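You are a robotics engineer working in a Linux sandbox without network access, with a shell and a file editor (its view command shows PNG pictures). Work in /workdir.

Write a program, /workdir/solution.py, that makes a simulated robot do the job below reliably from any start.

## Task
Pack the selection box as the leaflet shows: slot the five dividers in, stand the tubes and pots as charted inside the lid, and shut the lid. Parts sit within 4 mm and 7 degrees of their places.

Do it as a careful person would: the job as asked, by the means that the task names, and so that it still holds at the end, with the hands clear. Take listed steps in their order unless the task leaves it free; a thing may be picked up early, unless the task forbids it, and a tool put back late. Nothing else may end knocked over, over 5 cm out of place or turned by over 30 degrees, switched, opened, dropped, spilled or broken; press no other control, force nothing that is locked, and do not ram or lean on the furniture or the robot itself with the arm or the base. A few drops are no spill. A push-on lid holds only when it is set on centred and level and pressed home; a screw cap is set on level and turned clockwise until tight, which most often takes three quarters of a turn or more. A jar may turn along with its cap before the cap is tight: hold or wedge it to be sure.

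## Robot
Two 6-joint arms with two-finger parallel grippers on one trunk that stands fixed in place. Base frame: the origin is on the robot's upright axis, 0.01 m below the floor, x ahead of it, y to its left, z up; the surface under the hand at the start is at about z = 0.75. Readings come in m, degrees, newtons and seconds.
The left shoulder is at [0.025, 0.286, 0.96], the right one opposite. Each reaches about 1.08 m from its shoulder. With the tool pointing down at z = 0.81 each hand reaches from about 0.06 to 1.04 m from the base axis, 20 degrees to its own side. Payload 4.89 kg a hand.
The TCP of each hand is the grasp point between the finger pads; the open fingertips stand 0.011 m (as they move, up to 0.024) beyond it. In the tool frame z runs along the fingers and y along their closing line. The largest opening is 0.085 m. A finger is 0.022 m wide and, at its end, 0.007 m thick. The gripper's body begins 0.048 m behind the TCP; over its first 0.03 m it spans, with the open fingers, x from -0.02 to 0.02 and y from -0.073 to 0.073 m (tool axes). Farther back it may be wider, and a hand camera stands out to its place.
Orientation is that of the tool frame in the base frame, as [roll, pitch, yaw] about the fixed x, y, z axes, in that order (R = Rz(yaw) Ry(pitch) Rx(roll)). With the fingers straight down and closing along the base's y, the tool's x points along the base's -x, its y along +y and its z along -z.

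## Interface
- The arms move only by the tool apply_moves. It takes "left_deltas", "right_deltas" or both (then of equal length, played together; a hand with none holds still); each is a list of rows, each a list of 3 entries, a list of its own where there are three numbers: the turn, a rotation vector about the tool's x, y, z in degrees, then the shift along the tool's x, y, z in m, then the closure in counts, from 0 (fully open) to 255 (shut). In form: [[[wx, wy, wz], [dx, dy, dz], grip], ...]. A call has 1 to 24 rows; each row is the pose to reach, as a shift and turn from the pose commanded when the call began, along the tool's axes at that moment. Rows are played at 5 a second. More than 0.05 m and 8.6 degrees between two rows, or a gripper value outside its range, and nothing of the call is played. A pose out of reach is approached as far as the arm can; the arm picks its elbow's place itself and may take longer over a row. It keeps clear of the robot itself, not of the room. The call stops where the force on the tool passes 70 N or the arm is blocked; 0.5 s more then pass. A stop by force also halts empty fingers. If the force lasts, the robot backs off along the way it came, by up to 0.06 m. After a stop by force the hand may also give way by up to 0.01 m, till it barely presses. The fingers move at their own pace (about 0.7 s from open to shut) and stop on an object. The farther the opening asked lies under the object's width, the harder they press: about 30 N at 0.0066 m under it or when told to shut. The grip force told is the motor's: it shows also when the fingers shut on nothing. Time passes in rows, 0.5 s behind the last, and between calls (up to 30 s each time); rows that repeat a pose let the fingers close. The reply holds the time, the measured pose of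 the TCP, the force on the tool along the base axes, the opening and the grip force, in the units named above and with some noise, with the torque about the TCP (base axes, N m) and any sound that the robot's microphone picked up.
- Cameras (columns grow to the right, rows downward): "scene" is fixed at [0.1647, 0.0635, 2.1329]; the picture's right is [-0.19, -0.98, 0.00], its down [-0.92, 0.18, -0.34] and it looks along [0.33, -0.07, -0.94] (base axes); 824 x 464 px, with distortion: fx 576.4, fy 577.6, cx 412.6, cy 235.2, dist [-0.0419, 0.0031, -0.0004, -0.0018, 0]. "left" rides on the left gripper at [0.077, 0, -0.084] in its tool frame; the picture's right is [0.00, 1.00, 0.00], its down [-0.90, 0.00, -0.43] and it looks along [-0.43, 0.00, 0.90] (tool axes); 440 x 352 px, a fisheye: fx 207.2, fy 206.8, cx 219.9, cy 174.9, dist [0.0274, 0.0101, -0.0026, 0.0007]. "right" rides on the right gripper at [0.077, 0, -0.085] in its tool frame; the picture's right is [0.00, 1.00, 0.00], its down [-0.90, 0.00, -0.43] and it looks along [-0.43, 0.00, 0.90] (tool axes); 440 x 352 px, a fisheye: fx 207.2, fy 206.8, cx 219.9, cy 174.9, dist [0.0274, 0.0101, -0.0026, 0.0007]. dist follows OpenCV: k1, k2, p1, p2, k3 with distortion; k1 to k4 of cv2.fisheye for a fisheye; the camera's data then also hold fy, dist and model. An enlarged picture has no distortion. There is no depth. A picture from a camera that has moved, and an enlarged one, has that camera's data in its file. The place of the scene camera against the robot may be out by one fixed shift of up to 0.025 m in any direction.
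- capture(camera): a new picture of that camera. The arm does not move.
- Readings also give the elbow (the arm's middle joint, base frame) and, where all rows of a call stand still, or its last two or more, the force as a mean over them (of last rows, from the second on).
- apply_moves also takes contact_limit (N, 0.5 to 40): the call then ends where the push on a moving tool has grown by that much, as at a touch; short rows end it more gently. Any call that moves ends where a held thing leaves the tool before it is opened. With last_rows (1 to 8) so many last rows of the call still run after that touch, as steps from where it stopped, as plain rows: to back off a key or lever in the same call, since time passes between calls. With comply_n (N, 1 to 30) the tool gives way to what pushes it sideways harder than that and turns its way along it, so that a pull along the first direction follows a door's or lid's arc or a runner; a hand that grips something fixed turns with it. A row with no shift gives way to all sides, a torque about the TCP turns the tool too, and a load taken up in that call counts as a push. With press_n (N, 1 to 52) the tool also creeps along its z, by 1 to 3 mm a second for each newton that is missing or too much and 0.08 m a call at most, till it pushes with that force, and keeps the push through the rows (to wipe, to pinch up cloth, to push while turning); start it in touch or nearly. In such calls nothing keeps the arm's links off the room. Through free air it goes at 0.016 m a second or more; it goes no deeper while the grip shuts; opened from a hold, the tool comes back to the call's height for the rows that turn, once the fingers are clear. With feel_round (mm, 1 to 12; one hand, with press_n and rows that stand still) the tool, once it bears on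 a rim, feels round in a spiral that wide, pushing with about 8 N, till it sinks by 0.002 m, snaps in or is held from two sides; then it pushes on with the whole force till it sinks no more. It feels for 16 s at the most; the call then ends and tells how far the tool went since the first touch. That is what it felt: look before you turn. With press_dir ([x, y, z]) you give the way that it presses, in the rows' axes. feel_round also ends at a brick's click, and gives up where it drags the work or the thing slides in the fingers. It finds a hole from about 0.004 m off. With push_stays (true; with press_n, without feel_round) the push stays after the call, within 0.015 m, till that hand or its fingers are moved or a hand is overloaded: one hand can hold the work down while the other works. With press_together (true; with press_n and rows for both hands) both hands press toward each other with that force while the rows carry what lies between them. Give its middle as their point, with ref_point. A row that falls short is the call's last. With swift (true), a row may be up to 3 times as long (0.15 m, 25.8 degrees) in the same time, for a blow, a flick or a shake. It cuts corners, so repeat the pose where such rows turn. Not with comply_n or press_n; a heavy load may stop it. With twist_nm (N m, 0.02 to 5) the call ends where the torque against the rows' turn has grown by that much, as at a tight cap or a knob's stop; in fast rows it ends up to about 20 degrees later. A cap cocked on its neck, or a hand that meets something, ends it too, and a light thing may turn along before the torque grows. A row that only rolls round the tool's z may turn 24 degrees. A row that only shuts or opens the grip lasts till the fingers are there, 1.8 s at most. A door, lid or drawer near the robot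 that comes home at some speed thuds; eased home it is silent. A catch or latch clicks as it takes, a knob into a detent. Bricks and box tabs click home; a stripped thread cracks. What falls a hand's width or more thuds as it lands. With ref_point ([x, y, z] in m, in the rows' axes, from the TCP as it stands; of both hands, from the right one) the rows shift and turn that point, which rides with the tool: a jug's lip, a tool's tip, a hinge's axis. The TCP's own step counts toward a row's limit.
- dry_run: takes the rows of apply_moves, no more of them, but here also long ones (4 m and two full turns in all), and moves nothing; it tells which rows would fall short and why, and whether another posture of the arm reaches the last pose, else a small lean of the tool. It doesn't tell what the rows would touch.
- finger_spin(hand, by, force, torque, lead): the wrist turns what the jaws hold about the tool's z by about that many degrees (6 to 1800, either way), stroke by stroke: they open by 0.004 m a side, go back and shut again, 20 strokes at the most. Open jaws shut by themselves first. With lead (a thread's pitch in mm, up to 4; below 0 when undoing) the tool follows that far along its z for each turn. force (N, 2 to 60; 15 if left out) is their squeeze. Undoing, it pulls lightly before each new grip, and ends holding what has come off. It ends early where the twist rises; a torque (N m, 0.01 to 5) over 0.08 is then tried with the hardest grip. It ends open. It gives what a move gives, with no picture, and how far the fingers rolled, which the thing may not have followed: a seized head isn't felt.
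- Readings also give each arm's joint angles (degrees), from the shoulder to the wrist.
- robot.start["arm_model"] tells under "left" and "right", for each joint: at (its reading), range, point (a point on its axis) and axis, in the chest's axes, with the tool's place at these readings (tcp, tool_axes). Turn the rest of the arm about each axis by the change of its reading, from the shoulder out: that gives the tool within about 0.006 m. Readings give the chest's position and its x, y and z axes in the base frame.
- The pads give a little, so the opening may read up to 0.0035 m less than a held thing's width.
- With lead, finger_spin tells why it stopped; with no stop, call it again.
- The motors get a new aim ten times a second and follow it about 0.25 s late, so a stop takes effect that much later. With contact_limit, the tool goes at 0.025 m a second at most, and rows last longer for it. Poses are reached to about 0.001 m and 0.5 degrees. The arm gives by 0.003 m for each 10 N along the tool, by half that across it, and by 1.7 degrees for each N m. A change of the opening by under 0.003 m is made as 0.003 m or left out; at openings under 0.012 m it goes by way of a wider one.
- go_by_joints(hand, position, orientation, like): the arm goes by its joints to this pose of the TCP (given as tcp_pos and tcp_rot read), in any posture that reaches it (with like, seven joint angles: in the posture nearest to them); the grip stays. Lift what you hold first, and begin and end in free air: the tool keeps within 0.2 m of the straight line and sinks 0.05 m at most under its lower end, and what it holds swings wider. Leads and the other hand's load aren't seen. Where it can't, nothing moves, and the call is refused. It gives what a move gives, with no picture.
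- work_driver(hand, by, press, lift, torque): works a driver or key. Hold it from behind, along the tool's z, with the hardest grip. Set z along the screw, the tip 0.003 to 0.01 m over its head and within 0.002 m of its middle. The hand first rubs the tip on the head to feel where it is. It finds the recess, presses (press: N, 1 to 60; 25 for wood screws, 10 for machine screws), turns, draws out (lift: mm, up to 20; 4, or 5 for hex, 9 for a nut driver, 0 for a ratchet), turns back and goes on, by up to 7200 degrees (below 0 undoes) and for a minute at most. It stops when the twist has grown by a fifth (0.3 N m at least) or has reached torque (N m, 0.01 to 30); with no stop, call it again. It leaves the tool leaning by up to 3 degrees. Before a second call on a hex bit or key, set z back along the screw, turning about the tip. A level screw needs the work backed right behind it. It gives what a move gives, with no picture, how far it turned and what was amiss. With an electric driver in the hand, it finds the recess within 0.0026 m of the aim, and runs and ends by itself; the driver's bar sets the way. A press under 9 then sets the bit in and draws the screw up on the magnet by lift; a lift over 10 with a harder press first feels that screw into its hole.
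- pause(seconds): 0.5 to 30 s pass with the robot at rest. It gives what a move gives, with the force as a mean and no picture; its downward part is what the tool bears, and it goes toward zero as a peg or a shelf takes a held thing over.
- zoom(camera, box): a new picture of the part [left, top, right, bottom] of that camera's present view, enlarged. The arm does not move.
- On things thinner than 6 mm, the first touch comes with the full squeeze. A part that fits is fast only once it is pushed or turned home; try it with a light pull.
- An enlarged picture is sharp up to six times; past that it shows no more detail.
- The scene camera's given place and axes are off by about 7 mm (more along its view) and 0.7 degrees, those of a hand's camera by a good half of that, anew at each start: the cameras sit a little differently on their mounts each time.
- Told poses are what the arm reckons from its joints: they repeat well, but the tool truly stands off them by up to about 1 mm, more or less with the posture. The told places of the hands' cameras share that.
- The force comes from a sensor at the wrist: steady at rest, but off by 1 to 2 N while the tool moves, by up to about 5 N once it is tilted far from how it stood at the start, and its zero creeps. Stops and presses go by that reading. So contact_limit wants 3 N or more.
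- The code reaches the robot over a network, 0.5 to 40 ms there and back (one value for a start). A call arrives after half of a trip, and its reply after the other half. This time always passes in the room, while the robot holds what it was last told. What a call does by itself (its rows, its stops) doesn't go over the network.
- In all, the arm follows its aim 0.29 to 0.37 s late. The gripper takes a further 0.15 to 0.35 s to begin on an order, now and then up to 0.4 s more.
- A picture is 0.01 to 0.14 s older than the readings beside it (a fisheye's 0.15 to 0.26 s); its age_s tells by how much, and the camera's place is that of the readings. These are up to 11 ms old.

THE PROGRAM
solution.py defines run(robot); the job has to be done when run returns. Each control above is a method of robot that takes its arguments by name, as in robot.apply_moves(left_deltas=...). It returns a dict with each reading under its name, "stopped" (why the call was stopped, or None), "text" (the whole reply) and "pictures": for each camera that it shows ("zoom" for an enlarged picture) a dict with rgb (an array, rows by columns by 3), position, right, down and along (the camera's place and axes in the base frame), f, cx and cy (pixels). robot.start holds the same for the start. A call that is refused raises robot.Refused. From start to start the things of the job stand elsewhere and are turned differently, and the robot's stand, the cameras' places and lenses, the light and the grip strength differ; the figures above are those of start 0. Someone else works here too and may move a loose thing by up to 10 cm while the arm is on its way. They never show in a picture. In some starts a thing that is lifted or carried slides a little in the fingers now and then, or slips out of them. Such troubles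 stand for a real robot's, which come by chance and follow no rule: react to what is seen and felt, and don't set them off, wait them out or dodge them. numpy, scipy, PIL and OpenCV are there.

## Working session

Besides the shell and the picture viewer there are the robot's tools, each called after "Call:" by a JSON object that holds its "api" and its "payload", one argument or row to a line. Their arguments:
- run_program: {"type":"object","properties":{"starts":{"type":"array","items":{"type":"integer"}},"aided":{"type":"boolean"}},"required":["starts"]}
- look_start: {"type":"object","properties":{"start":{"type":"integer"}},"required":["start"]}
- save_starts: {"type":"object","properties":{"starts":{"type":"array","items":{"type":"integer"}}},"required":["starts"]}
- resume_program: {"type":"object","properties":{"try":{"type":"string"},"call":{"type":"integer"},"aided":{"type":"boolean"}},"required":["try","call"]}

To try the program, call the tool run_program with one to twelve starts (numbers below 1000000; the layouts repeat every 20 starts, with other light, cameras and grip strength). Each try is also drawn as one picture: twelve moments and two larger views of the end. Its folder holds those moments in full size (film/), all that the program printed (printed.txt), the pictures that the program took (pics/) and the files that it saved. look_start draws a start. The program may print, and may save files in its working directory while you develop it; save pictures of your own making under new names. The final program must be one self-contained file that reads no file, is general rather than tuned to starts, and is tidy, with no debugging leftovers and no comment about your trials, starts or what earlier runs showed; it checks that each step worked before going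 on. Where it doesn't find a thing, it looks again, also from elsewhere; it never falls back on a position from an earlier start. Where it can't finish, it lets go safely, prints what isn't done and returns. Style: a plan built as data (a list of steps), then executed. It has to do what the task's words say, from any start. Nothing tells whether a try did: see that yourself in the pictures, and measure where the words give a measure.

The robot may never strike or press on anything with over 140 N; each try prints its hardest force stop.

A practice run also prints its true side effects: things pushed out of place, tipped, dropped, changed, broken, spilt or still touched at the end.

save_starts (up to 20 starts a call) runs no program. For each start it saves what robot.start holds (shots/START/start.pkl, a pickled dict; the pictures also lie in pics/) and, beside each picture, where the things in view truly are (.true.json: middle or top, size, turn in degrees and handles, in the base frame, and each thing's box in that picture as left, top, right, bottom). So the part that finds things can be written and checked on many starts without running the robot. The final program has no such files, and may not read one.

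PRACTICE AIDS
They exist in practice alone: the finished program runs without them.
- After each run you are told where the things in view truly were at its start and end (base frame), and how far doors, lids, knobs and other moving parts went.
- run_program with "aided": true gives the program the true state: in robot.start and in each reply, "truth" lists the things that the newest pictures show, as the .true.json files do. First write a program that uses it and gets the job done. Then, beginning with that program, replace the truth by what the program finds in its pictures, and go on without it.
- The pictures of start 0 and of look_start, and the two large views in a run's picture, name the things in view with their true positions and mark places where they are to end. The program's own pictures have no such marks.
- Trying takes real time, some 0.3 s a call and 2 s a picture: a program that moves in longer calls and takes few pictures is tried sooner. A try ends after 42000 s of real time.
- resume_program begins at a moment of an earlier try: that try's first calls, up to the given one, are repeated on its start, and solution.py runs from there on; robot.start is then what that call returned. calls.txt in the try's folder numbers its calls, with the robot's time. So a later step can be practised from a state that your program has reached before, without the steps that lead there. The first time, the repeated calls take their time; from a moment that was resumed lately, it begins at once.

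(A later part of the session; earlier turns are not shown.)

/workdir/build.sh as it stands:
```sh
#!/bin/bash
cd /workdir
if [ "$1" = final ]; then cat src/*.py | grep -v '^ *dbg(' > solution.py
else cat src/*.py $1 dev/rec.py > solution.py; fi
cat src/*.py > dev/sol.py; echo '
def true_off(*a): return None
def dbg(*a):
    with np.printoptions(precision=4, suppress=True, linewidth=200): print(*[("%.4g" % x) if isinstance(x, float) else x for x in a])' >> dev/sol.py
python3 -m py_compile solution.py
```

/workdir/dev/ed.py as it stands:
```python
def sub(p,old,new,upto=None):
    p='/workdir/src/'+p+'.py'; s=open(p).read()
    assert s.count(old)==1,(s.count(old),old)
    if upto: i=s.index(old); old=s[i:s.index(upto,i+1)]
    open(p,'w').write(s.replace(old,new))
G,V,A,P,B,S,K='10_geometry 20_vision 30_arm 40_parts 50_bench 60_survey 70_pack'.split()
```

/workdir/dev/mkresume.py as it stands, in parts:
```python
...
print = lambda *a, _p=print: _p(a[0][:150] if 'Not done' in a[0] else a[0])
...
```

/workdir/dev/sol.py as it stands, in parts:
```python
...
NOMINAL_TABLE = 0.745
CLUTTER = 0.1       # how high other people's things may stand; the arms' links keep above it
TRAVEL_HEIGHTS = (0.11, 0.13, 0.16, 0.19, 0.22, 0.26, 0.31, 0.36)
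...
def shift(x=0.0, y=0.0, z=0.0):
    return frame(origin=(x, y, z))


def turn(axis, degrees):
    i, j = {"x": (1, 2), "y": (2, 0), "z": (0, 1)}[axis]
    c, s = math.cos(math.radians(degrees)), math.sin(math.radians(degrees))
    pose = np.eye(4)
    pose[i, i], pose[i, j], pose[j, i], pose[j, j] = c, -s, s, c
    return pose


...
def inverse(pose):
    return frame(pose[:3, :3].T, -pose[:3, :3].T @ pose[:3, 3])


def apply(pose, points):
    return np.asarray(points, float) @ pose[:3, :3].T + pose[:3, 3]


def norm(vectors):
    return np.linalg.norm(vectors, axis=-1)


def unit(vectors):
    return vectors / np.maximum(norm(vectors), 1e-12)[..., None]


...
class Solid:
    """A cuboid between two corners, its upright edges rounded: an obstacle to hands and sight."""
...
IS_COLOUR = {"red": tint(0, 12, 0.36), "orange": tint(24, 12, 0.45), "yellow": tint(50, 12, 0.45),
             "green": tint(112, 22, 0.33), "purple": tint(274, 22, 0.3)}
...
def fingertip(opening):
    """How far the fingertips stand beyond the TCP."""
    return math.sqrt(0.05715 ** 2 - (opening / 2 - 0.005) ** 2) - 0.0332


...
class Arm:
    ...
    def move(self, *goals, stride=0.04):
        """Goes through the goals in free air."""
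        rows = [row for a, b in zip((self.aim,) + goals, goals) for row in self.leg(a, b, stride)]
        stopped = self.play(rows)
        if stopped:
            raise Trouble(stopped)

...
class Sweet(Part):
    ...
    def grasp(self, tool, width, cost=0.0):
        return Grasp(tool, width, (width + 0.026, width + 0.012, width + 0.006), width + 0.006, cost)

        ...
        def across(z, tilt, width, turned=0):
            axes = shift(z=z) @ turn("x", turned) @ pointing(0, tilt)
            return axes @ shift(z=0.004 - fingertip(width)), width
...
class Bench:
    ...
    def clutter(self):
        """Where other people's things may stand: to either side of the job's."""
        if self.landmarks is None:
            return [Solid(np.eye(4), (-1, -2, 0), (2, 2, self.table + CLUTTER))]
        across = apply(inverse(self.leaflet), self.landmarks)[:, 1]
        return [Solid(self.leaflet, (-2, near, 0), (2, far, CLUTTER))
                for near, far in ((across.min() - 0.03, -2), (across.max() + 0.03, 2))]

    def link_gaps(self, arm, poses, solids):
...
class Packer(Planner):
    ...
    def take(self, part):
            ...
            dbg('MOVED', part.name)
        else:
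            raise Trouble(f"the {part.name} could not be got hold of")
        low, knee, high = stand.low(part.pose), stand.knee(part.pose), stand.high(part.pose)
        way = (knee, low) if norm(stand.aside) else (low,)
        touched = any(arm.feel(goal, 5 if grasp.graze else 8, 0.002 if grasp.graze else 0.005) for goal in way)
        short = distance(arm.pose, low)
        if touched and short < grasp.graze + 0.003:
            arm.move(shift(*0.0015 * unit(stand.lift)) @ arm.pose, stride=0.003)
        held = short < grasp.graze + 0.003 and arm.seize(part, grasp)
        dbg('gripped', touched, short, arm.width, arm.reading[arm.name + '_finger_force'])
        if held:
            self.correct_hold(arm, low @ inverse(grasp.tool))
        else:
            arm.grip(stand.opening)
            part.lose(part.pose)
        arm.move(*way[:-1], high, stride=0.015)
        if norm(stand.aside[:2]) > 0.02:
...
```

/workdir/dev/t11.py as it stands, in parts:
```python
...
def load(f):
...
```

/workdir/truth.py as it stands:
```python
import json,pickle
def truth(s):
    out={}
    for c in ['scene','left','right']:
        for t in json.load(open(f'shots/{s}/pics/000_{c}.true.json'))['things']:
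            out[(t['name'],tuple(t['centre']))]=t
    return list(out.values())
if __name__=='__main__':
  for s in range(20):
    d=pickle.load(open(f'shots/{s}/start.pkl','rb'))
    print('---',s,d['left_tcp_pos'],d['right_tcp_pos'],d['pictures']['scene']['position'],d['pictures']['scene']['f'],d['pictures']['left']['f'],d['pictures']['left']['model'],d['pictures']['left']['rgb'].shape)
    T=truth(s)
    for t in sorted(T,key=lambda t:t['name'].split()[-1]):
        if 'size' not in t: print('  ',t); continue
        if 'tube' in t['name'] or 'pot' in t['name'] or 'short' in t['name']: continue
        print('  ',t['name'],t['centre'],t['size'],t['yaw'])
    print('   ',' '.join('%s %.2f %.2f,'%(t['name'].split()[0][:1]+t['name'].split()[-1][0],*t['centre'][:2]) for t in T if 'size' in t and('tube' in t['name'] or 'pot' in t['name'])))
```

View /tmp/m.png

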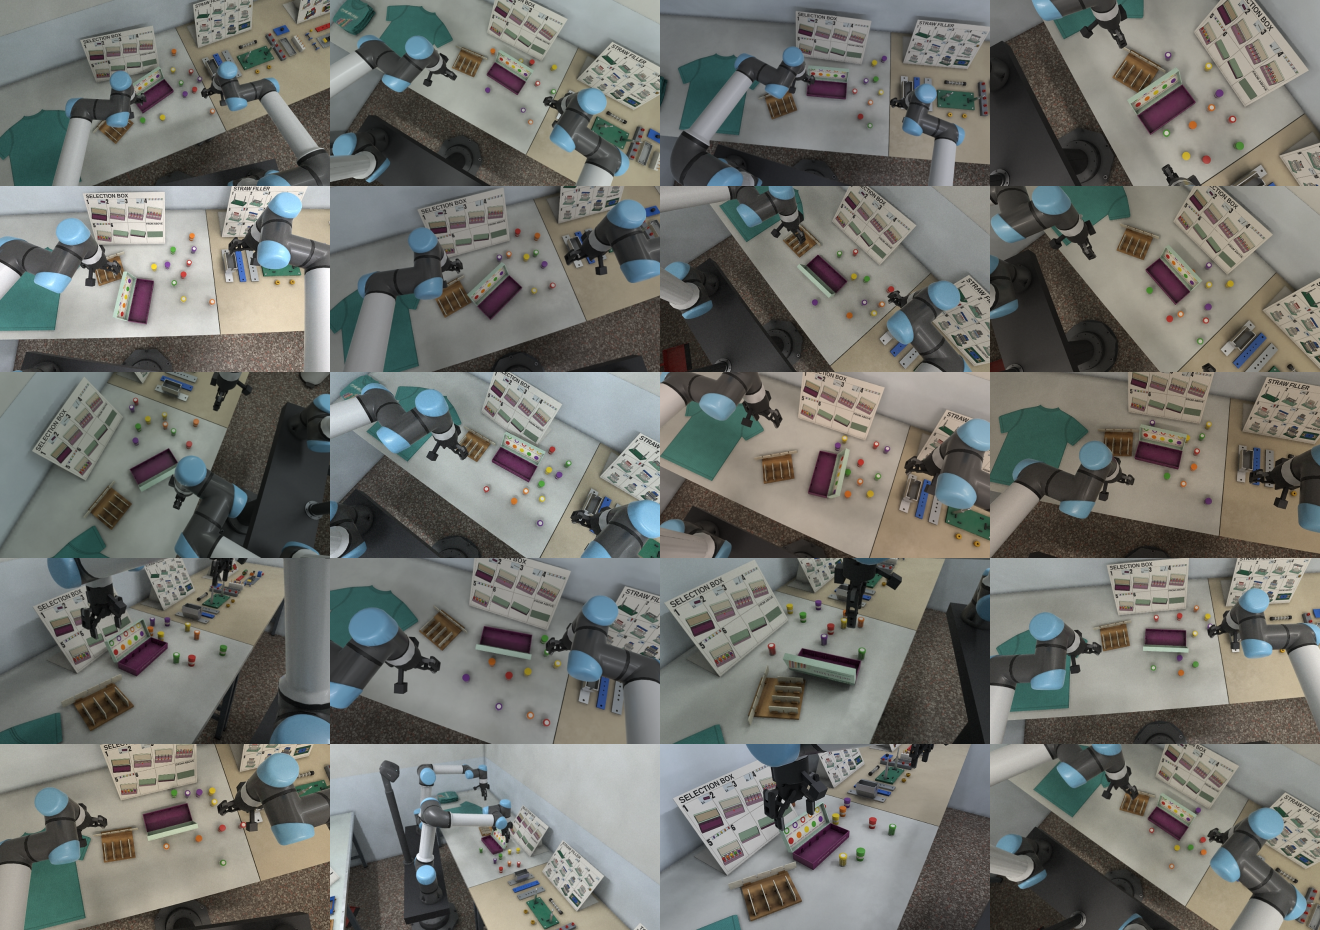

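```bash
cd /workdir && python3 - <<'EOF'
import sys; sys.path.insert(0,'dev')
from ed import *
sub(G,'''CLUTTER = 0.1       # how high other people's things may stand; the arms' links keep above it''','''CLUTTER_RIGHT, CLUTTER_LEFT = 0.1, 0.025    # the heights of other jobs' things: machine parts, and cloth''')
sub(B,'''(2, 2, self.table + CLUTTER))]''','''(2, 2, self.table + CLUTTER_RIGHT))]''')
sub(B,'''        return [Solid(self.leaflet, (-2, near, 0), (2, far, CLUTTER))
                for near, far in ((across.min() - 0.03, -2), (across.max() + 0.03, 2))]
''','''        return [Solid(self.leaflet, (-2, across.min() - 0.03, 0), (2, -2, CLUTTER_RIGHT)),
                Solid(self.leaflet, (-2, across.max() + 0.03, 0), (2, 2, CLUTTER_LEFT))]
''')
sub(B,'''"""Where other people's things may stand: to either side of the job's."""''','''"""Where other jobs' things may be, to either side of this one's: the arms' links keep out of there."""''')
sub(K,'''            arm.move(shift(*0.0015 * unit(stand.lift)) @ arm.pose, stride=0.003)''','''            growth = fingertip(grasp.width) - fingertip(stand.opening)      # the fingers lengthen as they shut
            arm.move(shift(*(max(growth, 0.001) + 0.0004) * unit(stand.lift)) @ arm.pose, stride=0.003)''')
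EOF
./build.sh; python3 -c "
import sys; sys.path.insert(0,'dev')
from sol import *
for w,o in ((.029,.055),(.0326,.0586),(.0027,.022),(.028,.042),(.044,.07)): print(fingertip(w)-fingertip(o))"; python3 dev/t6.py 13 1 18; cat dev/mkresume.py
```

```text
0.0038203913299179257
0.004295198129157567
0.00019915693188296557
0.001572306237803217
0.005920208806268756
13 r7:1+2 l55:3RELAY r22:2+2 r0:1+2 r7:1+1 r0:1+1 r8:1+4 r8:1+4 r8:1+4 r8:1+4 r0:1+1 r16:3+3 r8:1+2 r0:1+3 r0:1+3 20s
1 l0:1+2 l0:1+2 l0:1+2 l0:1+2 l7:1+1 r0:1+1 r8:1+4 r8:1+4 r8:1+4 r8:2+5 r8:1+1 l0:1+3 r16:1+3 ? r0:1+1 10s
18 l0:1+2 l0:1+2 l0:1+2 l0:1+2 l0:1+2 l0:1+1 ? l8:1+2 l39:13RELAY l8:1+4 l0:1+1 l0:1+1 l0:1+3 l0:1+3 r0:1+3 16s
# usage: mkresume.py RUN:CALL ... -> dev/e6.py, which restores the packer's state for whichever moment is resumed
import sys,pickle,base64,numpy as np
out=[]
for a in sys.argv[1:]:
    d,c=a.split(':'); c=int(c); d='runs/'+d; S=pickle.load(open(d+'/snap.pkl','rb')); L=pickle.load(open(d+'/rec.pkl','rb'))
    ks=[k for k in S if k<=c]; g=dict(S[ks[-1]]); g.pop('screen')
    g['cams']={S[k]['arm']:(S[k]['gains'],S[k]['mount']) for k in S}
    full=[S[k] for k in ks if all(p is not None for p in S[k]['poses'])][0]; g['landmarks']=np.array([p[:2,3] for p in full['poses']]+[full['box'][:2,3]])
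    import glob; loc=sorted((int(f.split('locate')[1][:-4]),f) for f in glob.glob(d+'/locate*.pkl')); loc=[f for n,f in loc if n<=c]
    g['near']=pickle.load(open(loc[-1],'rb'))['near'] if loc else g['box'][:3,3]
    j=c
    while 'left_tcp_pos' not in L[j][2]: j-=1
    g['key']=np.r_[L[j][2]['left_tcp_pos'],L[j][2]['right_tcp_pos']]; out.append(g)
open('dev/e6.py','w').write('''

import pickle as _pk, base64 as _b64
_STATES = _pk.loads(_b64.b64decode(%r))
_mp = make_plan
def make_plan(p):
    plan = _mp(p)[7:]
    g = min(_STATES, key=lambda g: norm(g['key'] - np.r_[p.arms[0].pose[:3, 3], p.arms[1].pose[:3, 3]]))
    p.box, p.holder, p.leaflet, p.table, p.landmarks = g['box'], g['holder'], g['leaflet'], g['table'], g['landmarks']
    for a in p.arms:
        a.gains, a.mount = g['cams'][a.name]; a.opening = min(a.width, FULL_OPEN)
    for x, a, b, c in zip(p.parts, g['poses'], g['packed'], g['places']):
        x.pose, x.packed, x.place = a, b, c
        if a is None: x.last_seen = g['near']
        elif c is not None and distance(a, p.box @ c) < 0.002: x.packed = True
        for s in plan[:5]:
            if c is not None and np.allclose(s.arguments[1], c): x.place = s.arguments[1]
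    for i in range(5):
        p.chart[1, i - 2] = ('tube', 'green purple red orange yellow'.split()[i]); p.chart[-1, i - 2] = ('pot', list(IS_COLOUR)[i])
    return plan
_r0 = run
def run(robot):
    st = dict(robot.pause(seconds=0.5)); st['pictures'] = {c: robot.capture(camera=c)['pictures'][c] for c in ('left', 'right')}
    robot.start = st
    _r0(robot)
print = lambda *a, _p=print: _p(a[0][:150] if 'Not done' in a[0] else a[0])
''' % base64.b64encode(pickle.dumps(out)).decode())
```

```bash
cd /workdir && python3 - <<'EOF'
import sys; sys.path.insert(0,'dev')
from ed import *
sub(K,'''            growth = fingertip(grasp.width)''','''            arm.move(shift(*0.002 * unit(stand.lift)) @ arm.pose, stride=0.003)     # shutting fingers reach farther
''',upto='        held = short <')
s=open('dev/mkresume.py').read()
s=s.replace("np.array([p[:2,3] for p in full['poses']]+[full['box'][:2,3]])","np.array([p[:3,3] for p in full['poses']]+[full['box'][:3,3]])")
open('dev/mkresume.py','w').write(s)
EOF
./build.sh
```

```text
(no output)
```

Call:
{"api": "run_program", "payload": {
  "starts": [140,141,142,143,145,147,149,152,153,157,158,159],
  "aided": true
}}

```text
start 140: the program ran to its end; ended at 658 s after 398 calls; force stops 0; side effects: none; picture: runs/031_start140/film.png
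truly, at the start (base frame, m): selection box middle [0.678, 0.041, 0.76], turned -65.0 degrees; long divider middle [0.593, 0.343, 0.766], turned -50.0 degrees; short divider middle [0.483, 0.331, 0.766], turned 40.0 degrees; short divider middle [0.509, 0.3, 0.766], turned 40.0 degrees; short divider middle [0.535, 0.268, 0.766], turned 40.0 degrees; short divider middle [0.562, 0.237, 0.766], turned 40.0 degrees; green straw tube middle [0.721, -0.143, 0.766], turned -11.0 degrees; purple straw tube middle [0.723, -0.264, 0.766], turned 171.0 degrees; red straw tube middle [0.786, -0.224, 0.766], turned 132.0 degrees; orange straw tube middle [0.503, -0.286, 0.766], turned -143.0 degrees; yellow straw tube middle [0.819, -0.113, 0.766], turned -83.0 degrees; red sherbet pot middle [0.661, -0.216, 0.766], turned -73.0 degrees; orange sherbet pot middle [0.952, -0.147, 0.766], turned -155.0 degrees; yellow sherbet pot middle [0.526, 0.015, 0.766], turned -107.0 degrees; green sherbet pot middle [0.533, 0.133, 0.766], turned -134.0 degrees; purple sherbet pot middle [0.644, -0.15, 0.766], turned 120.0 degrees
truly, at the end (base frame, m): selection box middle [0.678, 0.041, 0.76], turned -65.0 degrees; long divider middle [0.678, 0.042, 0.762], turned -65.0 degrees; short divider middle [0.648, 0.105, 0.762], turned 25.0 degrees; short divider middle [0.668, 0.063, 0.762], turned 25.0 degrees; short divider middle [0.687, 0.02, 0.762], turned 25.0 degrees; short divider middle [0.708, -0.022, 0.762], turned 25.0 degrees; green straw tube middle [0.659, 0.136, 0.77], turned -17.0 degrees; purple straw tube middle [0.68, 0.094, 0.77], turned 166.0 degrees; red straw tube middle [0.699, 0.052, 0.77], turned 127.0 degrees; orange straw tube middle [0.718, 0.01, 0.77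], turned -148.0 degrees; red sherbet pot middle [0.617, 0.116, 0.77], turned -88.0 degrees; yellow sherbet pot middle [0.656, 0.031, 0.77], turned -113.0 degrees; green sherbet pot middle [0.677, -0.011, 0.77], turned -139.0 degrees; purple sherbet pot middle [0.697, -0.053, 0.77], turned 115.0 degrees; teal t-shirt middle [0.49, 0.754, 0.746], its own corners (two of the hem, then the upper outer ends) [[0.266, 0.529, 0.746], [0.202, 0.888, 0.747], [0.567, 1.046, 0.747], [0.663, 0.506, 0.747]], the middle of its top edge [0.71, 0.793, 0.746], 100% lying open
The box is packed and shut.

start 141: the program ran to its end; ended at 907 s after 501 calls; force stops 0; side effects: none; picture: runs/031_start141/film.png
truly, at the start (base frame, m): selection box middle [0.779, -0.067, 0.761], turned -94.0 degrees; long divider middle [0.821, 0.215, 0.767], turned -84.0 degrees; short divider middle [0.723, 0.267, 0.767], turned 6.0 degrees; short divider middle [0.727, 0.226, 0.767], turned 6.0 degrees; short divider middle [0.731, 0.185, 0.767], turned 6.0 degrees; short divider middle [0.735, 0.144, 0.767], turned 6.0 degrees; green straw tube middle [0.845, -0.368, 0.767], turned -123.0 degrees; purple straw tube middle [0.649, -0.254, 0.767], turned 81.0 degrees; red straw tube middle [0.844, -0.257, 0.767], turned -89.0 degrees; orange straw tube middle [0.608, -0.326, 0.767], turned -92.0 degrees; yellow straw tube middle [0.924, -0.096, 0.767], turned 116.0 degrees; red sherbet pot middle [0.953, -0.163, 0.766], turned -124.0 degrees; orange sherbet pot middle [0.895, 0.095, 0.766], turned -71.0 degrees; yellow sherbet pot middle [0.992, -0.305, 0.766], turned -71.0 degrees; purple sherbet pot middle [0.653, -0.004, 0.766], turned -83.0 degrees; divider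 holder middle [0.759, 0.209, 0.753], turned -84.0 degrees
truly, at the end (base frame, m): selection box middle [0.745, -0.079, 0.761], turned -83.0 degrees; long divider middle [0.745, -0.079, 0.763], turned -83.0 degrees; short divider middle [0.737, -0.009, 0.763], turned 7.0 degrees; short divider middle [0.742, -0.055, 0.763], turned 7.0 degrees; short divider middle [0.748, -0.102, 0.763], turned 7.0 degrees; short divider middle [0.754, -0.149, 0.763], turned 7.0 degrees; green straw tube middle [0.757, 0.018, 0.771], turned -116.0 degrees; purple straw tube middle [0.763, -0.029, 0.771], turned 89.0 degrees; red straw tube middle [0.769, -0.075, 0.771], turned -98.0 degrees; orange straw tube middle [0.774, -0.122, 0.771], turned -85.0 degrees; orange sherbet pot middle [0.717, -0.035, 0.77], turned -79.0 degrees; yellow sherbet pot middle [0.723, -0.083, 0.77], turned -63.0 degrees; purple sherbet pot middle [0.734, -0.174, 0.77], turned -105.0 degrees
truly, parts that move: selection box lid turns from 0 (shut) to 112 (open) degrees: 112 at the start, -0 to 125 on the way, -0 at the end
slot in short divider 4: the short divider slipped out of the fingers
The box is packed and shut.

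start 142: the program ran to its end; ended at 735 s after 422 calls; force stops 0; side effects: none; picture: runs/031_start142/film.png
truly, at the start (base frame, m): selection box middle [0.653, 0.06, 0.755], turned -79.0 degrees; long divider middle [0.547, 0.343, 0.761], turned -53.0 degrees; short divider middle [0.436, 0.336, 0.761], turned 37.0 degrees; short divider middle [0.461, 0.304, 0.761], turned 37.0 degrees; short divider middle [0.486, 0.271, 0.761], turned 37.0 degrees; short divider middle [0.511, 0.239, 0.761], turned 37.0 degrees; green straw tube middle [0.51, -0.242, 0.761], turned -156.0 degrees; purple straw tube middle [0.767, -0.154, 0.761], turned 12.0 degrees; red straw tube middle [0.685, -0.105, 0.761], turned 90.0 degrees; orange straw tube middle [0.644, -0.212, 0.761], turned 16.0 degrees; yellow straw tube middle [0.723, -0.258, 0.761], turned -147.0 degrees; red sherbet pot middle [0.546, -0.176, 0.76], turned -127.0 degrees; orange sherbet pot middle [0.767, -0.003, 0.76], turned -45.0 degrees; yellow sherbet pot middle [0.897, -0.176, 0.76], turned 119.0 degrees; green sherbet pot middle [0.796, -0.21, 0.76], turned 39.0 degrees; purple sherbet pot middle [0.943, -0.229, 0.76], turned -27.0 degrees
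truly, at the end (base frame, m): selection box middle [0.649, 0.063, 0.755], turned -79.0 degrees; long divider middle [0.65, 0.063, 0.757], turned -79.0 degrees; short divider middle [0.637, 0.132, 0.757], turned 11.0 degrees; short divider middle [0.645, 0.086, 0.757], turned 11.0 degrees; short divider middle [0.654, 0.04, 0.757], turned 11.0 degrees; short divider middle [0.662, -0.006, 0.757], turned 11.0 degrees; green straw tube middle [0.655, 0.159, 0.765], turned -160.0 degrees; purple straw tube middle [0.664, 0.114, 0.765], turned 23.0 degrees; red straw tube middle [0.672, 0.067, 0.765], turned 86.0 degrees; orange straw tube middle [0.681, 0.021, 0.765], turned 11.0 degrees; yellow straw tube middle [0.689, -0.026, 0.765], turned -151.0 degrees; red sherbet pot middle [0.611, 0.152, 0.764], turned -131.0 degrees; yellow sherbet pot middle [0.626, 0.058, 0.764], turned 132.0 degrees; green sherbet pot middle [0.635, 0.014, 0.764], turned 33.0 degrees; purple sherbet pot middle [0.643, -0.033, 0.764], turned -32.0 degrees; teal t-shirt middle [0.461, 0.706, 0.741], its own corners (two of the hem, then the upper outer ends) [[0.243, 0.475, 0.741], [0.17, 0.833, 0.742], [0.531, 1.0, 0.742], [0.641, 0.462, 0.742]], the middle of its top edge [0.681, 0.751, 0.741], 100% lying open
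slot in the long divider: the long divider slipped out of the fingers
The box is packed and shut.

start 143: the program ran to its end; ended at 736 s after 437 calls; force stops 0; side effects: none; picture: runs/031_start143/film.png
truly, at the start (base frame, m): selection box middle [0.627, -0.108, 0.758], turned 3.0 degrees; long divider middle [0.664, 0.139, 0.764], turned -64.0 degrees; short divider middle [0.554, 0.153, 0.764], turned 26.0 degrees; short divider middle [0.572, 0.117, 0.764], turned 26.0 degrees; short divider middle [0.591, 0.08, 0.764], turned 26.0 degrees; short divider middle [0.609, 0.043, 0.764], turned 26.0 degrees; green straw tube middle [0.57, -0.193, 0.764], turned -89.0 degrees; purple straw tube middle [0.764, 0.091, 0.764], turned 180.0 degrees; red straw tube middle [0.834, -0.294, 0.764], turned -168.0 degrees; orange straw tube middle [0.788, -0.206, 0.764], turned -19.0 degrees; yellow straw tube middle [0.887, -0.048, 0.764], turned -90.0 degrees; red sherbet pot middle [0.649, -0.367, 0.764], turned 158.0 degrees; orange sherbet pot middle [0.68, -0.224, 0.764], turned -35.0 degrees; yellow sherbet pot middle [0.587, -0.311, 0.764], turned 95.0 degrees; green sherbet pot middle [0.794, -0.397, 0.764], turned 162.0 degrees; purple sherbet pot middle [0.855, -0.173, 0.764], turned -115.0 degrees
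truly, at the end (base frame, m): selection box middle [0.628, -0.108, 0.758], turned 3.0 degrees; long divider middle [0.628, -0.108, 0.76], turned 3.0 degrees; short divider middle [0.558, -0.111, 0.76], turned 93.0 degrees; short divider middle [0.605, -0.109, 0.76], turned 93.0 degrees; short divider middle [0.651, -0.107, 0.76], turned 93.0 degrees; short divider middle [0.699, -0.105, 0.76], turned 93.0 degrees; green straw tube middle [0.534, -0.089, 0.768], turned -85.0 degrees; purple straw tube middle [0.581, -0.086, 0.768], turned -177.0 degrees; red straw tube middle [0.627, -0.084, 0.768], turned -176.0 degrees; orange straw tube middle [0.674, -0.081, 0.768], turned -16.0 degrees; yellow straw tube middle [0.721, -0.08, 0.768], turned -102.0 degrees; red sherbet pot middle [0.537, -0.135, 0.768], turned 160.0 degrees; orange sherbet pot middle [0.583, -0.134, 0.768], turned -33.0 degrees; yellow sherbet pot middle [0.63, -0.131, 0.768], turned 98.0 degrees; green sherbet pot middle [0.677, -0.129, 0.768], turned 166.0 degrees
slot in short divider 4: the short divider slipped out of the fingers
The box is packed and shut.

start 145: the program ran to its end; ended at 776 s after 442 calls; force stops 0; side effects: none; picture: runs/031_start145/film.png
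truly, at the start (base frame, m): selection box middle [0.588, 0.04, 0.766], turned -57.0 degrees; long divider middle [0.703, 0.314, 0.772], turned -71.0 degrees; short divider middle [0.597, 0.342, 0.772], turned 19.0 degrees; short divider middle [0.61, 0.303, 0.772], turned 19.0 degrees; short divider middle [0.623, 0.264, 0.772], turned 19.0 degrees; short divider middle [0.636, 0.226, 0.772], turned 19.0 degrees; green straw tube middle [0.789, -0.209, 0.772], turned 162.0 degrees; purple straw tube middle [0.802, -0.003, 0.772], turned 89.0 degrees; red straw tube middle [0.588, -0.244, 0.772], turned 23.0 degrees; orange straw tube middle [0.81, -0.059, 0.772], turned -88.0 degrees; yellow straw tube middle [0.581, -0.141, 0.772], turned -83.0 degrees; red sherbet pot middle [0.94, -0.142, 0.771], turned -6.0 degrees; orange sherbet pot middle [0.89, -0.245, 0.771], turned -124.0 degrees; yellow sherbet pot middle [0.775, -0.15, 0.771], turned -87.0 degrees; green sherbet pot middle [0.738, 0.002, 0.771], turned 21.0 degrees; purple sherbet pot middle [0.713, -0.236, 0.771], turned -93.0 degrees
truly, at the end (base frame, m): selection box middle [0.589, 0.04, 0.766], turned -57.0 degrees; long divider middle [0.589, 0.04, 0.768], turned -57.0 degrees; short divider middle [0.551, 0.098, 0.768], turned 33.0 degrees; short divider middle [0.576, 0.059, 0.768], turned 33.0 degrees; short divider middle [0.602, 0.02, 0.768], turned 33.0 degrees; short divider middle [0.627, -0.02, 0.768], turned 33.0 degrees; green straw tube middle [0.558, 0.13, 0.776], turned 120.0 degrees; red straw tube middle [0.609, 0.053, 0.776], turned 26.0 degrees; orange straw tube middle [0.635, 0.013, 0.776], turned -89.0 degrees; yellow straw tube middle [0.659, -0.026, 0.776], turned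 -80.0 degrees; orange sherbet pot middle [0.544, 0.065, 0.775], turned -121.0 degrees; yellow sherbet pot middle [0.568, 0.027, 0.775], turned -85.0 degrees; purple sherbet pot middle [0.62, -0.052, 0.775], turned -90.0 degrees; teal t-shirt middle [0.579, 0.706, 0.752], its own corners (two of the hem, then the upper outer ends) [[0.337, 0.501, 0.751], [0.304, 0.864, 0.752], [0.681, 0.991, 0.752], [0.73, 0.444, 0.752]], the middle of its top edge [0.802, 0.726, 0.751], 100% lying open
fill cell 1 of the front row: the fingers missed the red pot
The box is packed and shut.

start 147: the program ran to its end; ended at 748 s after 426 calls; force stops 0; side effects: none; picture: runs/031_start147/film.png
truly, at the start (base frame, m): selection box middle [0.741, 0.078, 0.747], turned -76.0 degrees; long divider middle [0.734, 0.396, 0.753], turned -48.0 degrees; short divider middle [0.625, 0.38, 0.753], turned 42.0 degrees; short divider middle [0.653, 0.349, 0.753], turned 42.0 degrees; short divider middle [0.68, 0.319, 0.753], turned 42.0 degrees; short divider middle [0.708, 0.289, 0.753], turned 42.0 degrees; green straw tube middle [0.739, -0.255, 0.753], turned -80.0 degrees; purple straw tube middle [0.968, 0.051, 0.753], turned -138.0 degrees; red straw tube middle [0.812, -0.184, 0.753], turned -161.0 degrees; orange straw tube middle [0.718, -0.102, 0.753], turned 133.0 degrees; yellow straw tube middle [0.916, -0.039, 0.753], turned 127.0 degrees; red sherbet pot middle [0.66, -0.097, 0.753], turned -88.0 degrees; orange sherbet pot middle [0.871, 0.057, 0.753], turned 27.0 degrees; yellow sherbet pot middle [1.016, -0.083, 0.753], turned -92.0 degrees; green sherbet pot middle [0.636, 0.072, 0.753], turned 79.0 degrees; purple sherbet pot middle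 [0.856, -0.133, 0.753], turned 79.0 degrees
truly, at the end (base frame, m): selection box middle [0.742, 0.077, 0.747], turned -76.0 degrees; long divider middle [0.742, 0.077, 0.749], turned -76.0 degrees; short divider middle [0.726, 0.146, 0.749], turned 13.0 degrees; short divider middle [0.736, 0.1, 0.749], turned 14.0 degrees; short divider middle [0.747, 0.055, 0.749], turned 14.0 degrees; short divider middle [0.758, 0.009, 0.749], turned 14.0 degrees; green straw tube middle [0.742, 0.174, 0.757], turned -81.0 degrees; red straw tube middle [0.765, 0.083, 0.757], turned -162.0 degrees; orange straw tube middle [0.776, 0.038, 0.757], turned 132.0 degrees; red sherbet pot middle [0.697, 0.163, 0.757], turned -89.0 degrees; green sherbet pot middle [0.73, 0.026, 0.757], turned 78.0 degrees; purple sherbet pot middle [0.742, -0.019, 0.757], turned 77.0 degrees; teal t-shirt middle [0.542, 0.755, 0.733], its own corners (two of the hem, then the upper outer ends) [[0.338, 0.512, 0.733], [0.244, 0.865, 0.734], [0.595, 1.053, 0.734], [0.736, 0.522, 0.734]], the middle of its top edge [0.759, 0.813, 0.733], 100% lying open
The box is packed and shut.

start 149: the program ran to its end; ended at 666 s after 406 calls; force stops 0; side effects: none; picture: runs/031_start149/film.png
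truly, at the start (base frame, m): selection box middle [0.753, -0.045, 0.761], turned -87.0 degrees; long divider middle [0.792, 0.224, 0.767], turned -89.0 degrees; short divider middle [0.699, 0.284, 0.767], turned 1.0 degrees; short divider middle [0.699, 0.243, 0.767], turned 1.0 degrees; short divider middle [0.7, 0.202, 0.767], turned 1.0 degrees; short divider middle [0.7, 0.161, 0.767], turned 1.0 degrees; green straw tube middle [0.916, -0.297, 0.767], turned 115.0 degrees; purple straw tube middle [0.548, -0.317, 0.767], turned 8.0 degrees; red straw tube middle [0.543, -0.001, 0.767], turned 141.0 degrees; orange straw tube middle [0.648, -0.178, 0.767], turned -149.0 degrees; yellow straw tube middle [0.658, -0.268, 0.767], turned -26.0 degrees; red sherbet pot middle [0.943, -0.182, 0.767], turned -76.0 degrees; orange sherbet pot middle [0.57, -0.154, 0.767], turned 54.0 degrees; yellow sherbet pot middle [0.821, -0.223, 0.767], turned 77.0 degrees; green sherbet pot middle [0.729, -0.227, 0.767], turned -17.0 degrees; purple sherbet pot middle [0.827, -0.283, 0.767], turned 62.0 degrees
truly, at the end (base frame, m): selection box middle [0.754, -0.044, 0.761], turned -87.0 degrees; long divider middle [0.754, -0.044, 0.763], turned -87.0 degrees; short divider middle [0.75, 0.027, 0.763], turned 3.0 degrees; short divider middle [0.753, -0.021, 0.763], turned 3.0 degrees; short divider middle [0.755, -0.067, 0.763], turned 3.0 degrees; short divider middle [0.758, -0.114, 0.763], turned 3.0 degrees; green straw tube middle [0.772, 0.051, 0.771], turned 119.0 degrees; purple straw tube middle [0.775, 0.004, 0.771], turned 11.0 degrees; red straw tube middle [0.777, -0.043, 0.771], turned 144.0 degrees; orange straw tube middle [0.779, -0.09, 0.771],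 turned -146.0 degrees; yellow straw tube middle [0.781, -0.137, 0.771], turned -21.0 degrees; orange sherbet pot middle [0.729, 0.001, 0.771], turned 56.0 degrees; yellow sherbet pot middle [0.73, -0.045, 0.771], turned 57.0 degrees; green sherbet pot middle [0.733, -0.092, 0.771], turned -15.0 degrees; purple sherbet pot middle [0.736, -0.139, 0.771], turned 64.0 degrees
fill cell 1 of the back row: the green tube slipped out of the fingers
The box is packed and shut.

start 152: the program ran to its end; ended at 698 s after 409 calls; force stops 0; side effects: none; picture: runs/031_start152/film.png
truly, at the start (base frame, m): selection box middle [0.701, 0.163, 0.762], turned -83.0 degrees; long divider middle [0.689, 0.441, 0.768], turned -102.0 degrees; short divider middle [0.611, 0.52, 0.768], turned -12.0 degrees; short divider middle [0.603, 0.48, 0.768], turned -12.0 degrees; short divider middle [0.594, 0.44, 0.768], turned -12.0 degrees; short divider middle [0.586, 0.4, 0.768], turned -12.0 degrees; green straw tube middle [0.571, 0.101, 0.768], turned 5.0 degrees; purple straw tube middle [0.873, -0.082, 0.768], turned 37.0 degrees; orange straw tube middle [0.607, -0.116, 0.768], turned -23.0 degrees; yellow straw tube middle [0.689, -0.155, 0.768], turned 166.0 degrees; red sherbet pot middle [0.511, 0.073, 0.768], turned 168.0 degrees; orange sherbet pot middle [0.814, 0.0, 0.768], turned 157.0 degrees; yellow sherbet pot middle [0.739, 0.005, 0.768], turned -88.0 degrees; green sherbet pot middle [0.444, -0.081, 0.768], turned 128.0 degrees; purple sherbet pot middle [0.812, -0.137, 0.768], turned 172.0 degrees; divider holder middle [0.628, 0.454, 0.754], turned -102.0 degrees
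truly, at the end (base frame, m): selection box middle [0.702, 0.162, 0.762], turned -83.0 degrees; long divider middle [0.702, 0.162, 0.764], turned -83.0 degrees; short divider middle [0.693, 0.232, 0.764], turned 7.0 degrees; short divider middle [0.699, 0.186, 0.764], turned 7.0 degrees; short divider middle [0.705, 0.138, 0.764], turned 7.0 degrees; short divider middle [0.711, 0.092, 0.764], turned 7.0 degrees; green straw tube middle [0.714, 0.257, 0.772], turned -3.0 degrees; purple straw tube middle [0.72, 0.211, 0.772], turned 60.0 degrees; orange straw tube middle [0.732, 0.119, 0.772], turned -30.0 degrees; yellow straw tube middle [0.737, 0.072, 0.772], turned 174.0 degrees; red sherbet pot middle [0.667, 0.253, 0.772], turned 160.0 degrees; orange sherbet pot middle [0.672, 0.206, 0.772], turned -180.0 degrees; yellow sherbet pot middle [0.679, 0.159, 0.772], turned -97.0 degrees; green sherbet pot middle [0.685, 0.113, 0.772], turned 134.0 degrees; purple sherbet pot middle [0.691, 0.066, 0.772], turned 179.0 degrees; teal t-shirt middle [0.562, 0.84, 0.748], its own corners (two of the hem, then the upper outer ends) [[0.32, 0.634, 0.748], [0.286, 0.997, 0.749], [0.662, 1.125, 0.749], [0.714, 0.579, 0.749]], the middle of its top edge [0.785, 0.861, 0.748], 100% lying open
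truly, parts that move: selection box lid turns from 0 (shut) to 112 (open) degrees: 113.4 at the start, -0 to 114.5 on the way, -0 at the end
The box is packed and shut.

start 153: the program ran to its end; ended at 832 s after 489 calls; force stops 0; side effects: none; picture: runs/031_start153/film.png
truly, at the start (base frame, m): selection box middle [0.81, -0.246, 0.752], turned 83.0 degrees; long divider middle [0.902, 0.038, 0.758], turned -125.0 degrees; short divider middle [0.863, 0.142, 0.758], turned -35.0 degrees; short divider middle [0.839, 0.108, 0.758], turned -35.0 degrees; short divider middle [0.815, 0.075, 0.758], turned -35.0 degrees; short divider middle [0.791, 0.041, 0.758], turned -35.0 degrees; green straw tube middle [0.76, -0.44, 0.758], turned 163.0 degrees; purple straw tube middle [0.497, -0.233, 0.758], turned 32.0 degrees; red straw tube middle [0.446, -0.433, 0.758], turned 106.0 degrees; orange straw tube middle [0.47, -0.366, 0.758], turned 156.0 degrees; yellow straw tube middle [0.706, -0.486, 0.758], turned 59.0 degrees; red sherbet pot middle [0.635, -0.268, 0.758], turned -47.0 degrees; orange sherbet pot middle [0.692, -0.188, 0.758], turned 8.0 degrees; yellow sherbet pot middle [0.659, -0.351, 0.758], turned -77.0 degrees; green sherbet pot middle [0.827, -0.428, 0.758], turned -65.0 degrees; purple sherbet pot middle [0.61, -0.08, 0.758], turned 161.0 degrees
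truly, at the end (base frame, m): selection box middle [0.81, -0.246, 0.752], turned 83.0 degrees; long divider middle [0.81, -0.246, 0.754], turned -97.0 degrees; short divider middle [0.801, -0.316, 0.754], turned -7.0 degrees; short divider middle [0.807, -0.269, 0.754], turned 173.0 degrees; short divider middle [0.813, -0.222, 0.754], turned -7.0 degrees; short divider middle [0.818, -0.176, 0.754], turned 173.0 degrees; green straw tube middle [0.775, -0.336, 0.762], turned 155.0 degrees; purple straw tube middle [0.781, -0.29, 0.762], turned 25.0 degrees; red straw tube middle [0.788, -0.243, 0.762], turned 100.0 degrees; orange straw tube middle [0.792, -0.197, 0.762], turned 149.0 degrees; yellow straw tube middle [0.799, -0.15, 0.762], turned 59.0 degrees; red sherbet pot middle [0.822, -0.342, 0.762], turned -54.0 degrees; orange sherbet pot middle [0.828, -0.296, 0.762], turned 47.0 degrees; yellow sherbet pot middle [0.834, -0.249, 0.762], turned -54.0 degrees; green sherbet pot middle [0.839, -0.202, 0.762], turned -73.0 degrees; purple sherbet pot middle [0.845, -0.155, 0.762], turned 154.0 degrees
slot in short divider 4: the short divider slipped out of the fingers
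slot in short divider 4: the short divider slipped out of the fingers
The box is packed and shut.

start 157: the program ran to its end; ended at 715 s after 421 calls; force stops 0; side effects: none; picture: runs/031_start157/film.png
truly, at the start (base frame, m): selection box middle [0.626, 0.074, 0.747], turned -79.0 degrees; long divider middle [0.721, 0.319, 0.753], turned -91.0 degrees; short divider middle [0.631, 0.382, 0.753], turned -1.0 degrees; short divider middle [0.63, 0.341, 0.753], turned -1.0 degrees; short divider middle [0.629, 0.3, 0.753], turned -1.0 degrees; short divider middle [0.628, 0.259, 0.753], turned -1.0 degrees; green straw tube middle [0.511, 0.008, 0.753], turned -91.0 degrees; purple straw tube middle [0.586, -0.161, 0.753], turned 23.0 degrees; red straw tube middle [0.755, -0.259, 0.753], turned -68.0 degrees; orange straw tube middle [0.687, -0.229, 0.753], turned -16.0 degrees; yellow straw tube middle [0.74, -0.085, 0.753], turned -57.0 degrees; red sherbet pot middle [0.601, -0.274, 0.753], turned 38.0 degrees; yellow sherbet pot middle [0.816, -0.089, 0.753], turned -162.0 degrees; green sherbet pot middle [0.646, -0.121, 0.753], turned -118.0 degrees; purple sherbet pot middle [0.787, 0.104, 0.753], turned -127.0 degrees; divider holder middle [0.659, 0.32, 0.739], turned -91.0 degrees
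truly, at the end (base frame, m): selection box middle [0.626, 0.074, 0.747], turned -79.0 degrees; long divider middle [0.626, 0.074, 0.749], turned -79.0 degrees; short divider middle [0.613, 0.143, 0.749], turned 11.0 degrees; short divider middle [0.622, 0.097, 0.749], turned 11.0 degrees; short divider middle [0.631, 0.051, 0.749], turned 11.0 degrees; short divider middle [0.64, 0.005, 0.749], turned 11.0 degrees; green straw tube middle [0.631, 0.17, 0.757], turned -95.0 degrees; purple straw tube middle [0.639, 0.124, 0.757], turned 19.0 degrees; red straw tube middle [0.649, 0.079, 0.757], turned -72.0 degrees; orange straw tube middle [0.659, 0.033, 0.757], turned -20.0 degrees; yellow straw tube middle [0.667, -0.013, 0.757], turned -76.0 degrees; red sherbet pot middle [0.586, 0.161, 0.757], turned 35.0 degrees; green sherbet pot middle [0.612, 0.023, 0.757], turned -122.0 degrees; teal t-shirt middle [0.491, 0.725, 0.733], its own corners (two of the hem, then the upper outer ends) [[0.256, 0.512, 0.733], [0.21, 0.874, 0.734], [0.582, 1.014, 0.734], [0.651, 0.469, 0.734]], the middle of its top edge [0.713, 0.754, 0.733], 100% lying open
truly, parts that move: selection box lid turns from 0 (shut) to 112 (open) degrees: 112 at the start, -0 to 113 on the way, -0 at the end
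fill cell 2 of the front row: the fingers missed the orange pot
The box is packed and shut.

start 158: the program ran to its end; ended at 780 s after 452 calls; force stops 0; side effects: none; picture: runs/031_start158/film.png
truly, at the start (base frame, m): selection box middle [0.723, 0.232, 0.748], turned -82.0 degrees; long divider middle [0.744, 0.489, 0.754], turned -109.0 degrees; short divider middle [0.678, 0.577, 0.754], turned -19.0 degrees; short divider middle [0.664, 0.539, 0.754], turned -19.0 degrees; short divider middle [0.651, 0.5, 0.754], turned -19.0 degrees; short divider middle [0.637, 0.461, 0.754], turned -19.0 degrees; green straw tube middle [0.577, -0.03, 0.754], turned 15.0 degrees; red straw tube middle [0.9, 0.057, 0.754], turned 26.0 degrees; orange straw tube middle [1.058, 0.114, 0.754], turned -136.0 degrees; yellow straw tube middle [0.604, 0.248, 0.754], turned 12.0 degrees; red sherbet pot middle [0.665, -0.014, 0.753], turned -100.0 degrees; orange sherbet pot middle [0.822, 0.005, 0.753], turned -146.0 degrees; yellow sherbet pot middle [0.802, 0.074, 0.753], turned 75.0 degrees; green sherbet pot middle [0.577, 0.182, 0.753], turned 90.0 degrees; purple sherbet pot middle [0.859, -0.07, 0.753], turned -13.0 degrees; selection box lid middle [0.805, 0.244, 0.802], turned to 112.0 degrees (shut 0.0, open 112.0)
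truly, at the end (base frame, m): selection box middle [0.679, 0.239, 0.748], turned -87.0 degrees; long divider middle [0.679, 0.239, 0.75], turned -87.0 degrees; short divider middle [0.676, 0.309, 0.75], turned 3.0 degrees; short divider middle [0.678, 0.263, 0.75], turned 3.0 degrees; short divider middle [0.681, 0.215, 0.75], turned 3.0 degrees; short divider middle [0.683, 0.169, 0.75], turned 3.0 degrees; green straw tube middle [0.697, 0.334, 0.758], turned 2.0 degrees; purple straw tube middle [0.7, 0.287, 0.758], turned 44.0 degrees; red straw tube middle [0.702, 0.241, 0.758], turned 13.0 degrees; orange straw tube middle [0.705, 0.193, 0.758], turned -157.0 degrees; yellow straw tube middle [0.708, 0.147, 0.758], turned 14.0 degrees; red sherbet pot middle [0.651, 0.332, 0.757], turned -97.0 degrees; green sherbet pot middle [0.659, 0.19, 0.757], turned 93.0 degrees; purple sherbet pot middle [0.661, 0.144, 0.757], turned -12.0 degrees
truly, parts that move: selection box lid turns from 0 (shut) to 112 (open) degrees: 112 at the start, 112 to 125 on the way, 125 at the end
The box is packed and shut.

start 159: the program ran to its end; ended at 678 s after 406 calls; force stops 0; side effects: none; picture: runs/031_start159/film.png
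truly, at the start (base frame, m): selection box middle [0.635, -0.1, 0.764], turned -92.0 degrees; long divider middle [0.704, 0.176, 0.77], turned -73.0 degrees; short divider middle [0.598, 0.208, 0.77], turned 17.0 degrees; short divider middle [0.61, 0.169, 0.77], turned 17.0 degrees; short divider middle [0.622, 0.129, 0.77], turned 17.0 degrees; short divider middle [0.634, 0.09, 0.77], turned 17.0 degrees; green straw tube middle [0.74, -0.388, 0.77], turned 122.0 degrees; red straw tube middle [0.537, -0.046, 0.77], turned 140.0 degrees; orange straw tube middle [0.425, -0.26, 0.77], turned -73.0 degrees; red sherbet pot middle [0.659, -0.331, 0.769], turned 58.0 degrees; orange sherbet pot middle [0.596, -0.37, 0.769], turned -27.0 degrees; yellow sherbet pot middle [0.532, -0.228, 0.769], turned -10.0 degrees; green sherbet pot middle [0.579, -0.293, 0.769], turned -106.0 degrees; purple sherbet pot middle [0.805, -0.213, 0.769], turned 40.0 degrees; divider holder middle [0.645, 0.158, 0.756], turned -73.0 degrees; powder hopper middle [0.673, -0.535, 0.785], turned 0.0 degrees
truly, at the end (base frame, m): selection box middle [0.635, -0.099, 0.764], turned -92.0 degrees; long divider middle [0.635, -0.099, 0.766], turned -92.0 degrees; short divider middle [0.637, -0.029, 0.766], turned -2.0 degrees; short divider middle [0.636, -0.076, 0.766], turned -1.0 degrees; short divider middle [0.635, -0.123, 0.766], turned -1.0 degrees; short divider middle [0.633, -0.17, 0.766], turned -1.0 degrees; green straw tube middle [0.661, -0.006, 0.774], turned 120.0 degrees; red straw tube middle [0.659, -0.1, 0.774], turned 138.0 degrees; orange straw tube middle [0.657, -0.146, 0.774], turned -75.0 degrees; red sherbet pot middle [0.614, -0.005, 0.773], turned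 56.0 degrees; orange sherbet pot middle [0.613, -0.052, 0.773], turned -28.0 degrees; yellow sherbet pot middle [0.612, -0.098, 0.773], turned -11.0 degrees; green sherbet pot middle [0.61, -0.145, 0.773], turned -108.0 degrees; teal t-shirt middle [0.596, 0.613, 0.75], its own corners (two of the hem, then the upper outer ends) [[0.335, 0.433, 0.75], [0.338, 0.798, 0.751], [0.725, 0.887, 0.751], [0.721, 0.338, 0.751]], the middle of its top edge [0.82, 0.612, 0.75], 100% lying open
truly, parts that move: selection box lid turns from 0 (shut) to 112 (open) degrees: 112 at the start, -0 to 113.1 on the way, -0 at the end
The box is packed and shut.
```

```bash
cd /workdir; cat > dev/chk.py <<'EOF'
# true end placement errors of aided runs
import sys,pickle; sys.path[:0]=['dev']
from sol import *
for d in sys.argv[1:]:
    L=pickle.load(open(d+'/rec.pkl','rb')); T=None
    for n,k,r in L:
        t=r.get('truth') or []
        if sum(any(w in x['name'] for w in('g divider','t divider','tube','pot')) for x in t)==15 and t[0]['name']=='selection box': T=t
    B=shift(*T[0]['centre'])@turn('z',T[0]['yaw']); e=[]; tl=[]
    for x in T[1:16]:
        p=apply(inverse(B),x['centre'])*1e3; w=x['name'].split()
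        if w[0]=='long': q=(0,0,2)
        elif w[0]=='short': q=((np.floor(p[0]/46.8)+.5)*46.8,0,2)
        elif w[-1]=='tube': q=(('green purple red orange yellow'.split().index(w[0])-2)*46.8,23.4,10)
        else: q=((list(IS_COLOUR).index(w[0])-2)*46.8,-23.4,9.5)
        e.append(norm(p-q)); tl.append(x['tilt'])
    print(d[5:],'max err %.1f'%max(e),T[1+int(np.argmax(e))]['name'],'max tilt',max(tl))
EOF
python3 dev/chk.py runs/031_* ; python3 dev/ev.py runs/031_* | grep -v "cpu\|seat" | cut -c1-130
```

```text
031_start140 max err 2.0 yellow straw tube max tilt 0
031_start141 max err 1.8 yellow sherbet pot max tilt 0
031_start142 max err 3.3 red sherbet pot max tilt 0
031_start143 max err 1.8 red sherbet pot max tilt 0
031_start145 max err 1.6 orange sherbet pot max tilt 0
031_start147 max err 1.8 yellow sherbet pot max tilt 0
031_start149 max err 1.5 yellow straw tube max tilt 0
031_start152 max err 1.2 orange sherbet pot max tilt 1
031_start153 max err 1.2 red straw tube max tilt 0
031_start157 max err 1.4 purple sherbet pot max tilt 2
031_start158 max err 1.5 green sherbet pot max tilt 0
031_start159 max err 1.1 red sherbet pot max tilt 0
== runs/031_start140
  280 MOVED red pot
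== runs/031_start141
  93 LOCATE green pot 709.9 5.519 TRUE [-0.3  1.4 -0.7] tilt 0
  197 FAIL slot in short divider 4 the short divider slipped out of the fingers
  209 LOCATE short divider 845.2 0.8294 TRUE [-0.6  1.   1.3] tilt 0
  423 selection box shifted [-35. -12.   0.] in apply_moves limit
  445 PLACED green pot [-2.4 -2.4  0.3] tilt 0 False
== runs/031_start142
  71 FAIL slot in the long divider the long divider slipped out of the fingers
  83 LOCATE long divider 2078 0.4072 TRUE [ 0.7  0.3 -0.9] tilt 0
  331 selection box shifted [-2.  2.  0.] in apply_moves
== runs/031_start143
  179 HANDOVER left [0.82   0.01   0.8228] [-0.0299  0.      0.0382]
  181 FAIL slot in short divider 4 the short divider slipped out of the fingers
  193 LOCATE short divider 890.1 177.9 TRUE [-0.6 -0.7  0.9] tilt 1
  363 MOVED yellow pot
== runs/031_start145
  83 LOCATE green pot 926 3.234 TRUE [-0.6 -1.2 -1.1] tilt 0
  321 FAIL fill cell 1 of the front row the fingers missed the red pot
== runs/031_start147
  213 MOVED purple tube
== runs/031_start149
  191 FAIL fill cell 1 of the back row the green tube slipped out of the fingers
== runs/031_start152
== runs/031_start153
  100 HANDOVER left [ 0.58   -0.17    0.8161] [0.0239 0.     0.0376]
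  106 in_hand short divider [-0.1929 -0.3279 -2.1965] 3.221 0.7407 160 was [-0.4 -0.4  0.6] tilt 24 TRUE [-1.1 -0.   2.8] tilt 24
  119 in_hand short divider [-1.2463  0.0122  0.1083] 0.1866 0.9192 91 was [-0.5  0.5  2.9] tilt 3 TRUE [0.8 0.5 2.8] tilt 3
  190 FAIL slot in short divider 4 the short divider slipped out of the fingers
  202 LOCATE short divider 728.7 0.8913 TRUE [-0.2 -0.1 -0.6] tilt 0
  210 FAIL slot in short divider 4 the short divider slipped out of the fingers
  222 LOCATE short divider 1908 90.1 TRUE [-1.5  0.2 -0.5] tilt 90
  233 HANDOVER left [ 0.58   -0.17    0.8161] [-0.0239  0.      0.0376]
  346 MOVED yellow tube
== runs/031_start157
  313 FAIL fill cell 2 of the front row the fingers missed the orange pot
== runs/031_start158
  274 selection box shifted [-37.   6.  11.] in apply_moves limit
  277 selection box shifted [ -6.   0. -12.] in apply_moves
  277 ASIDE orange tube [0.58   0.07   0.7318] 0 46
  281 in_hand orange tube [-1.9165  0.1288 -0.152 ] 0.4473 0.8485 28 was [1.  0.3 0.2] tilt 0 TRUE [3.1 0.3 0.3] tilt 0
  296 BOX MOVED?
== runs/031_start159
```

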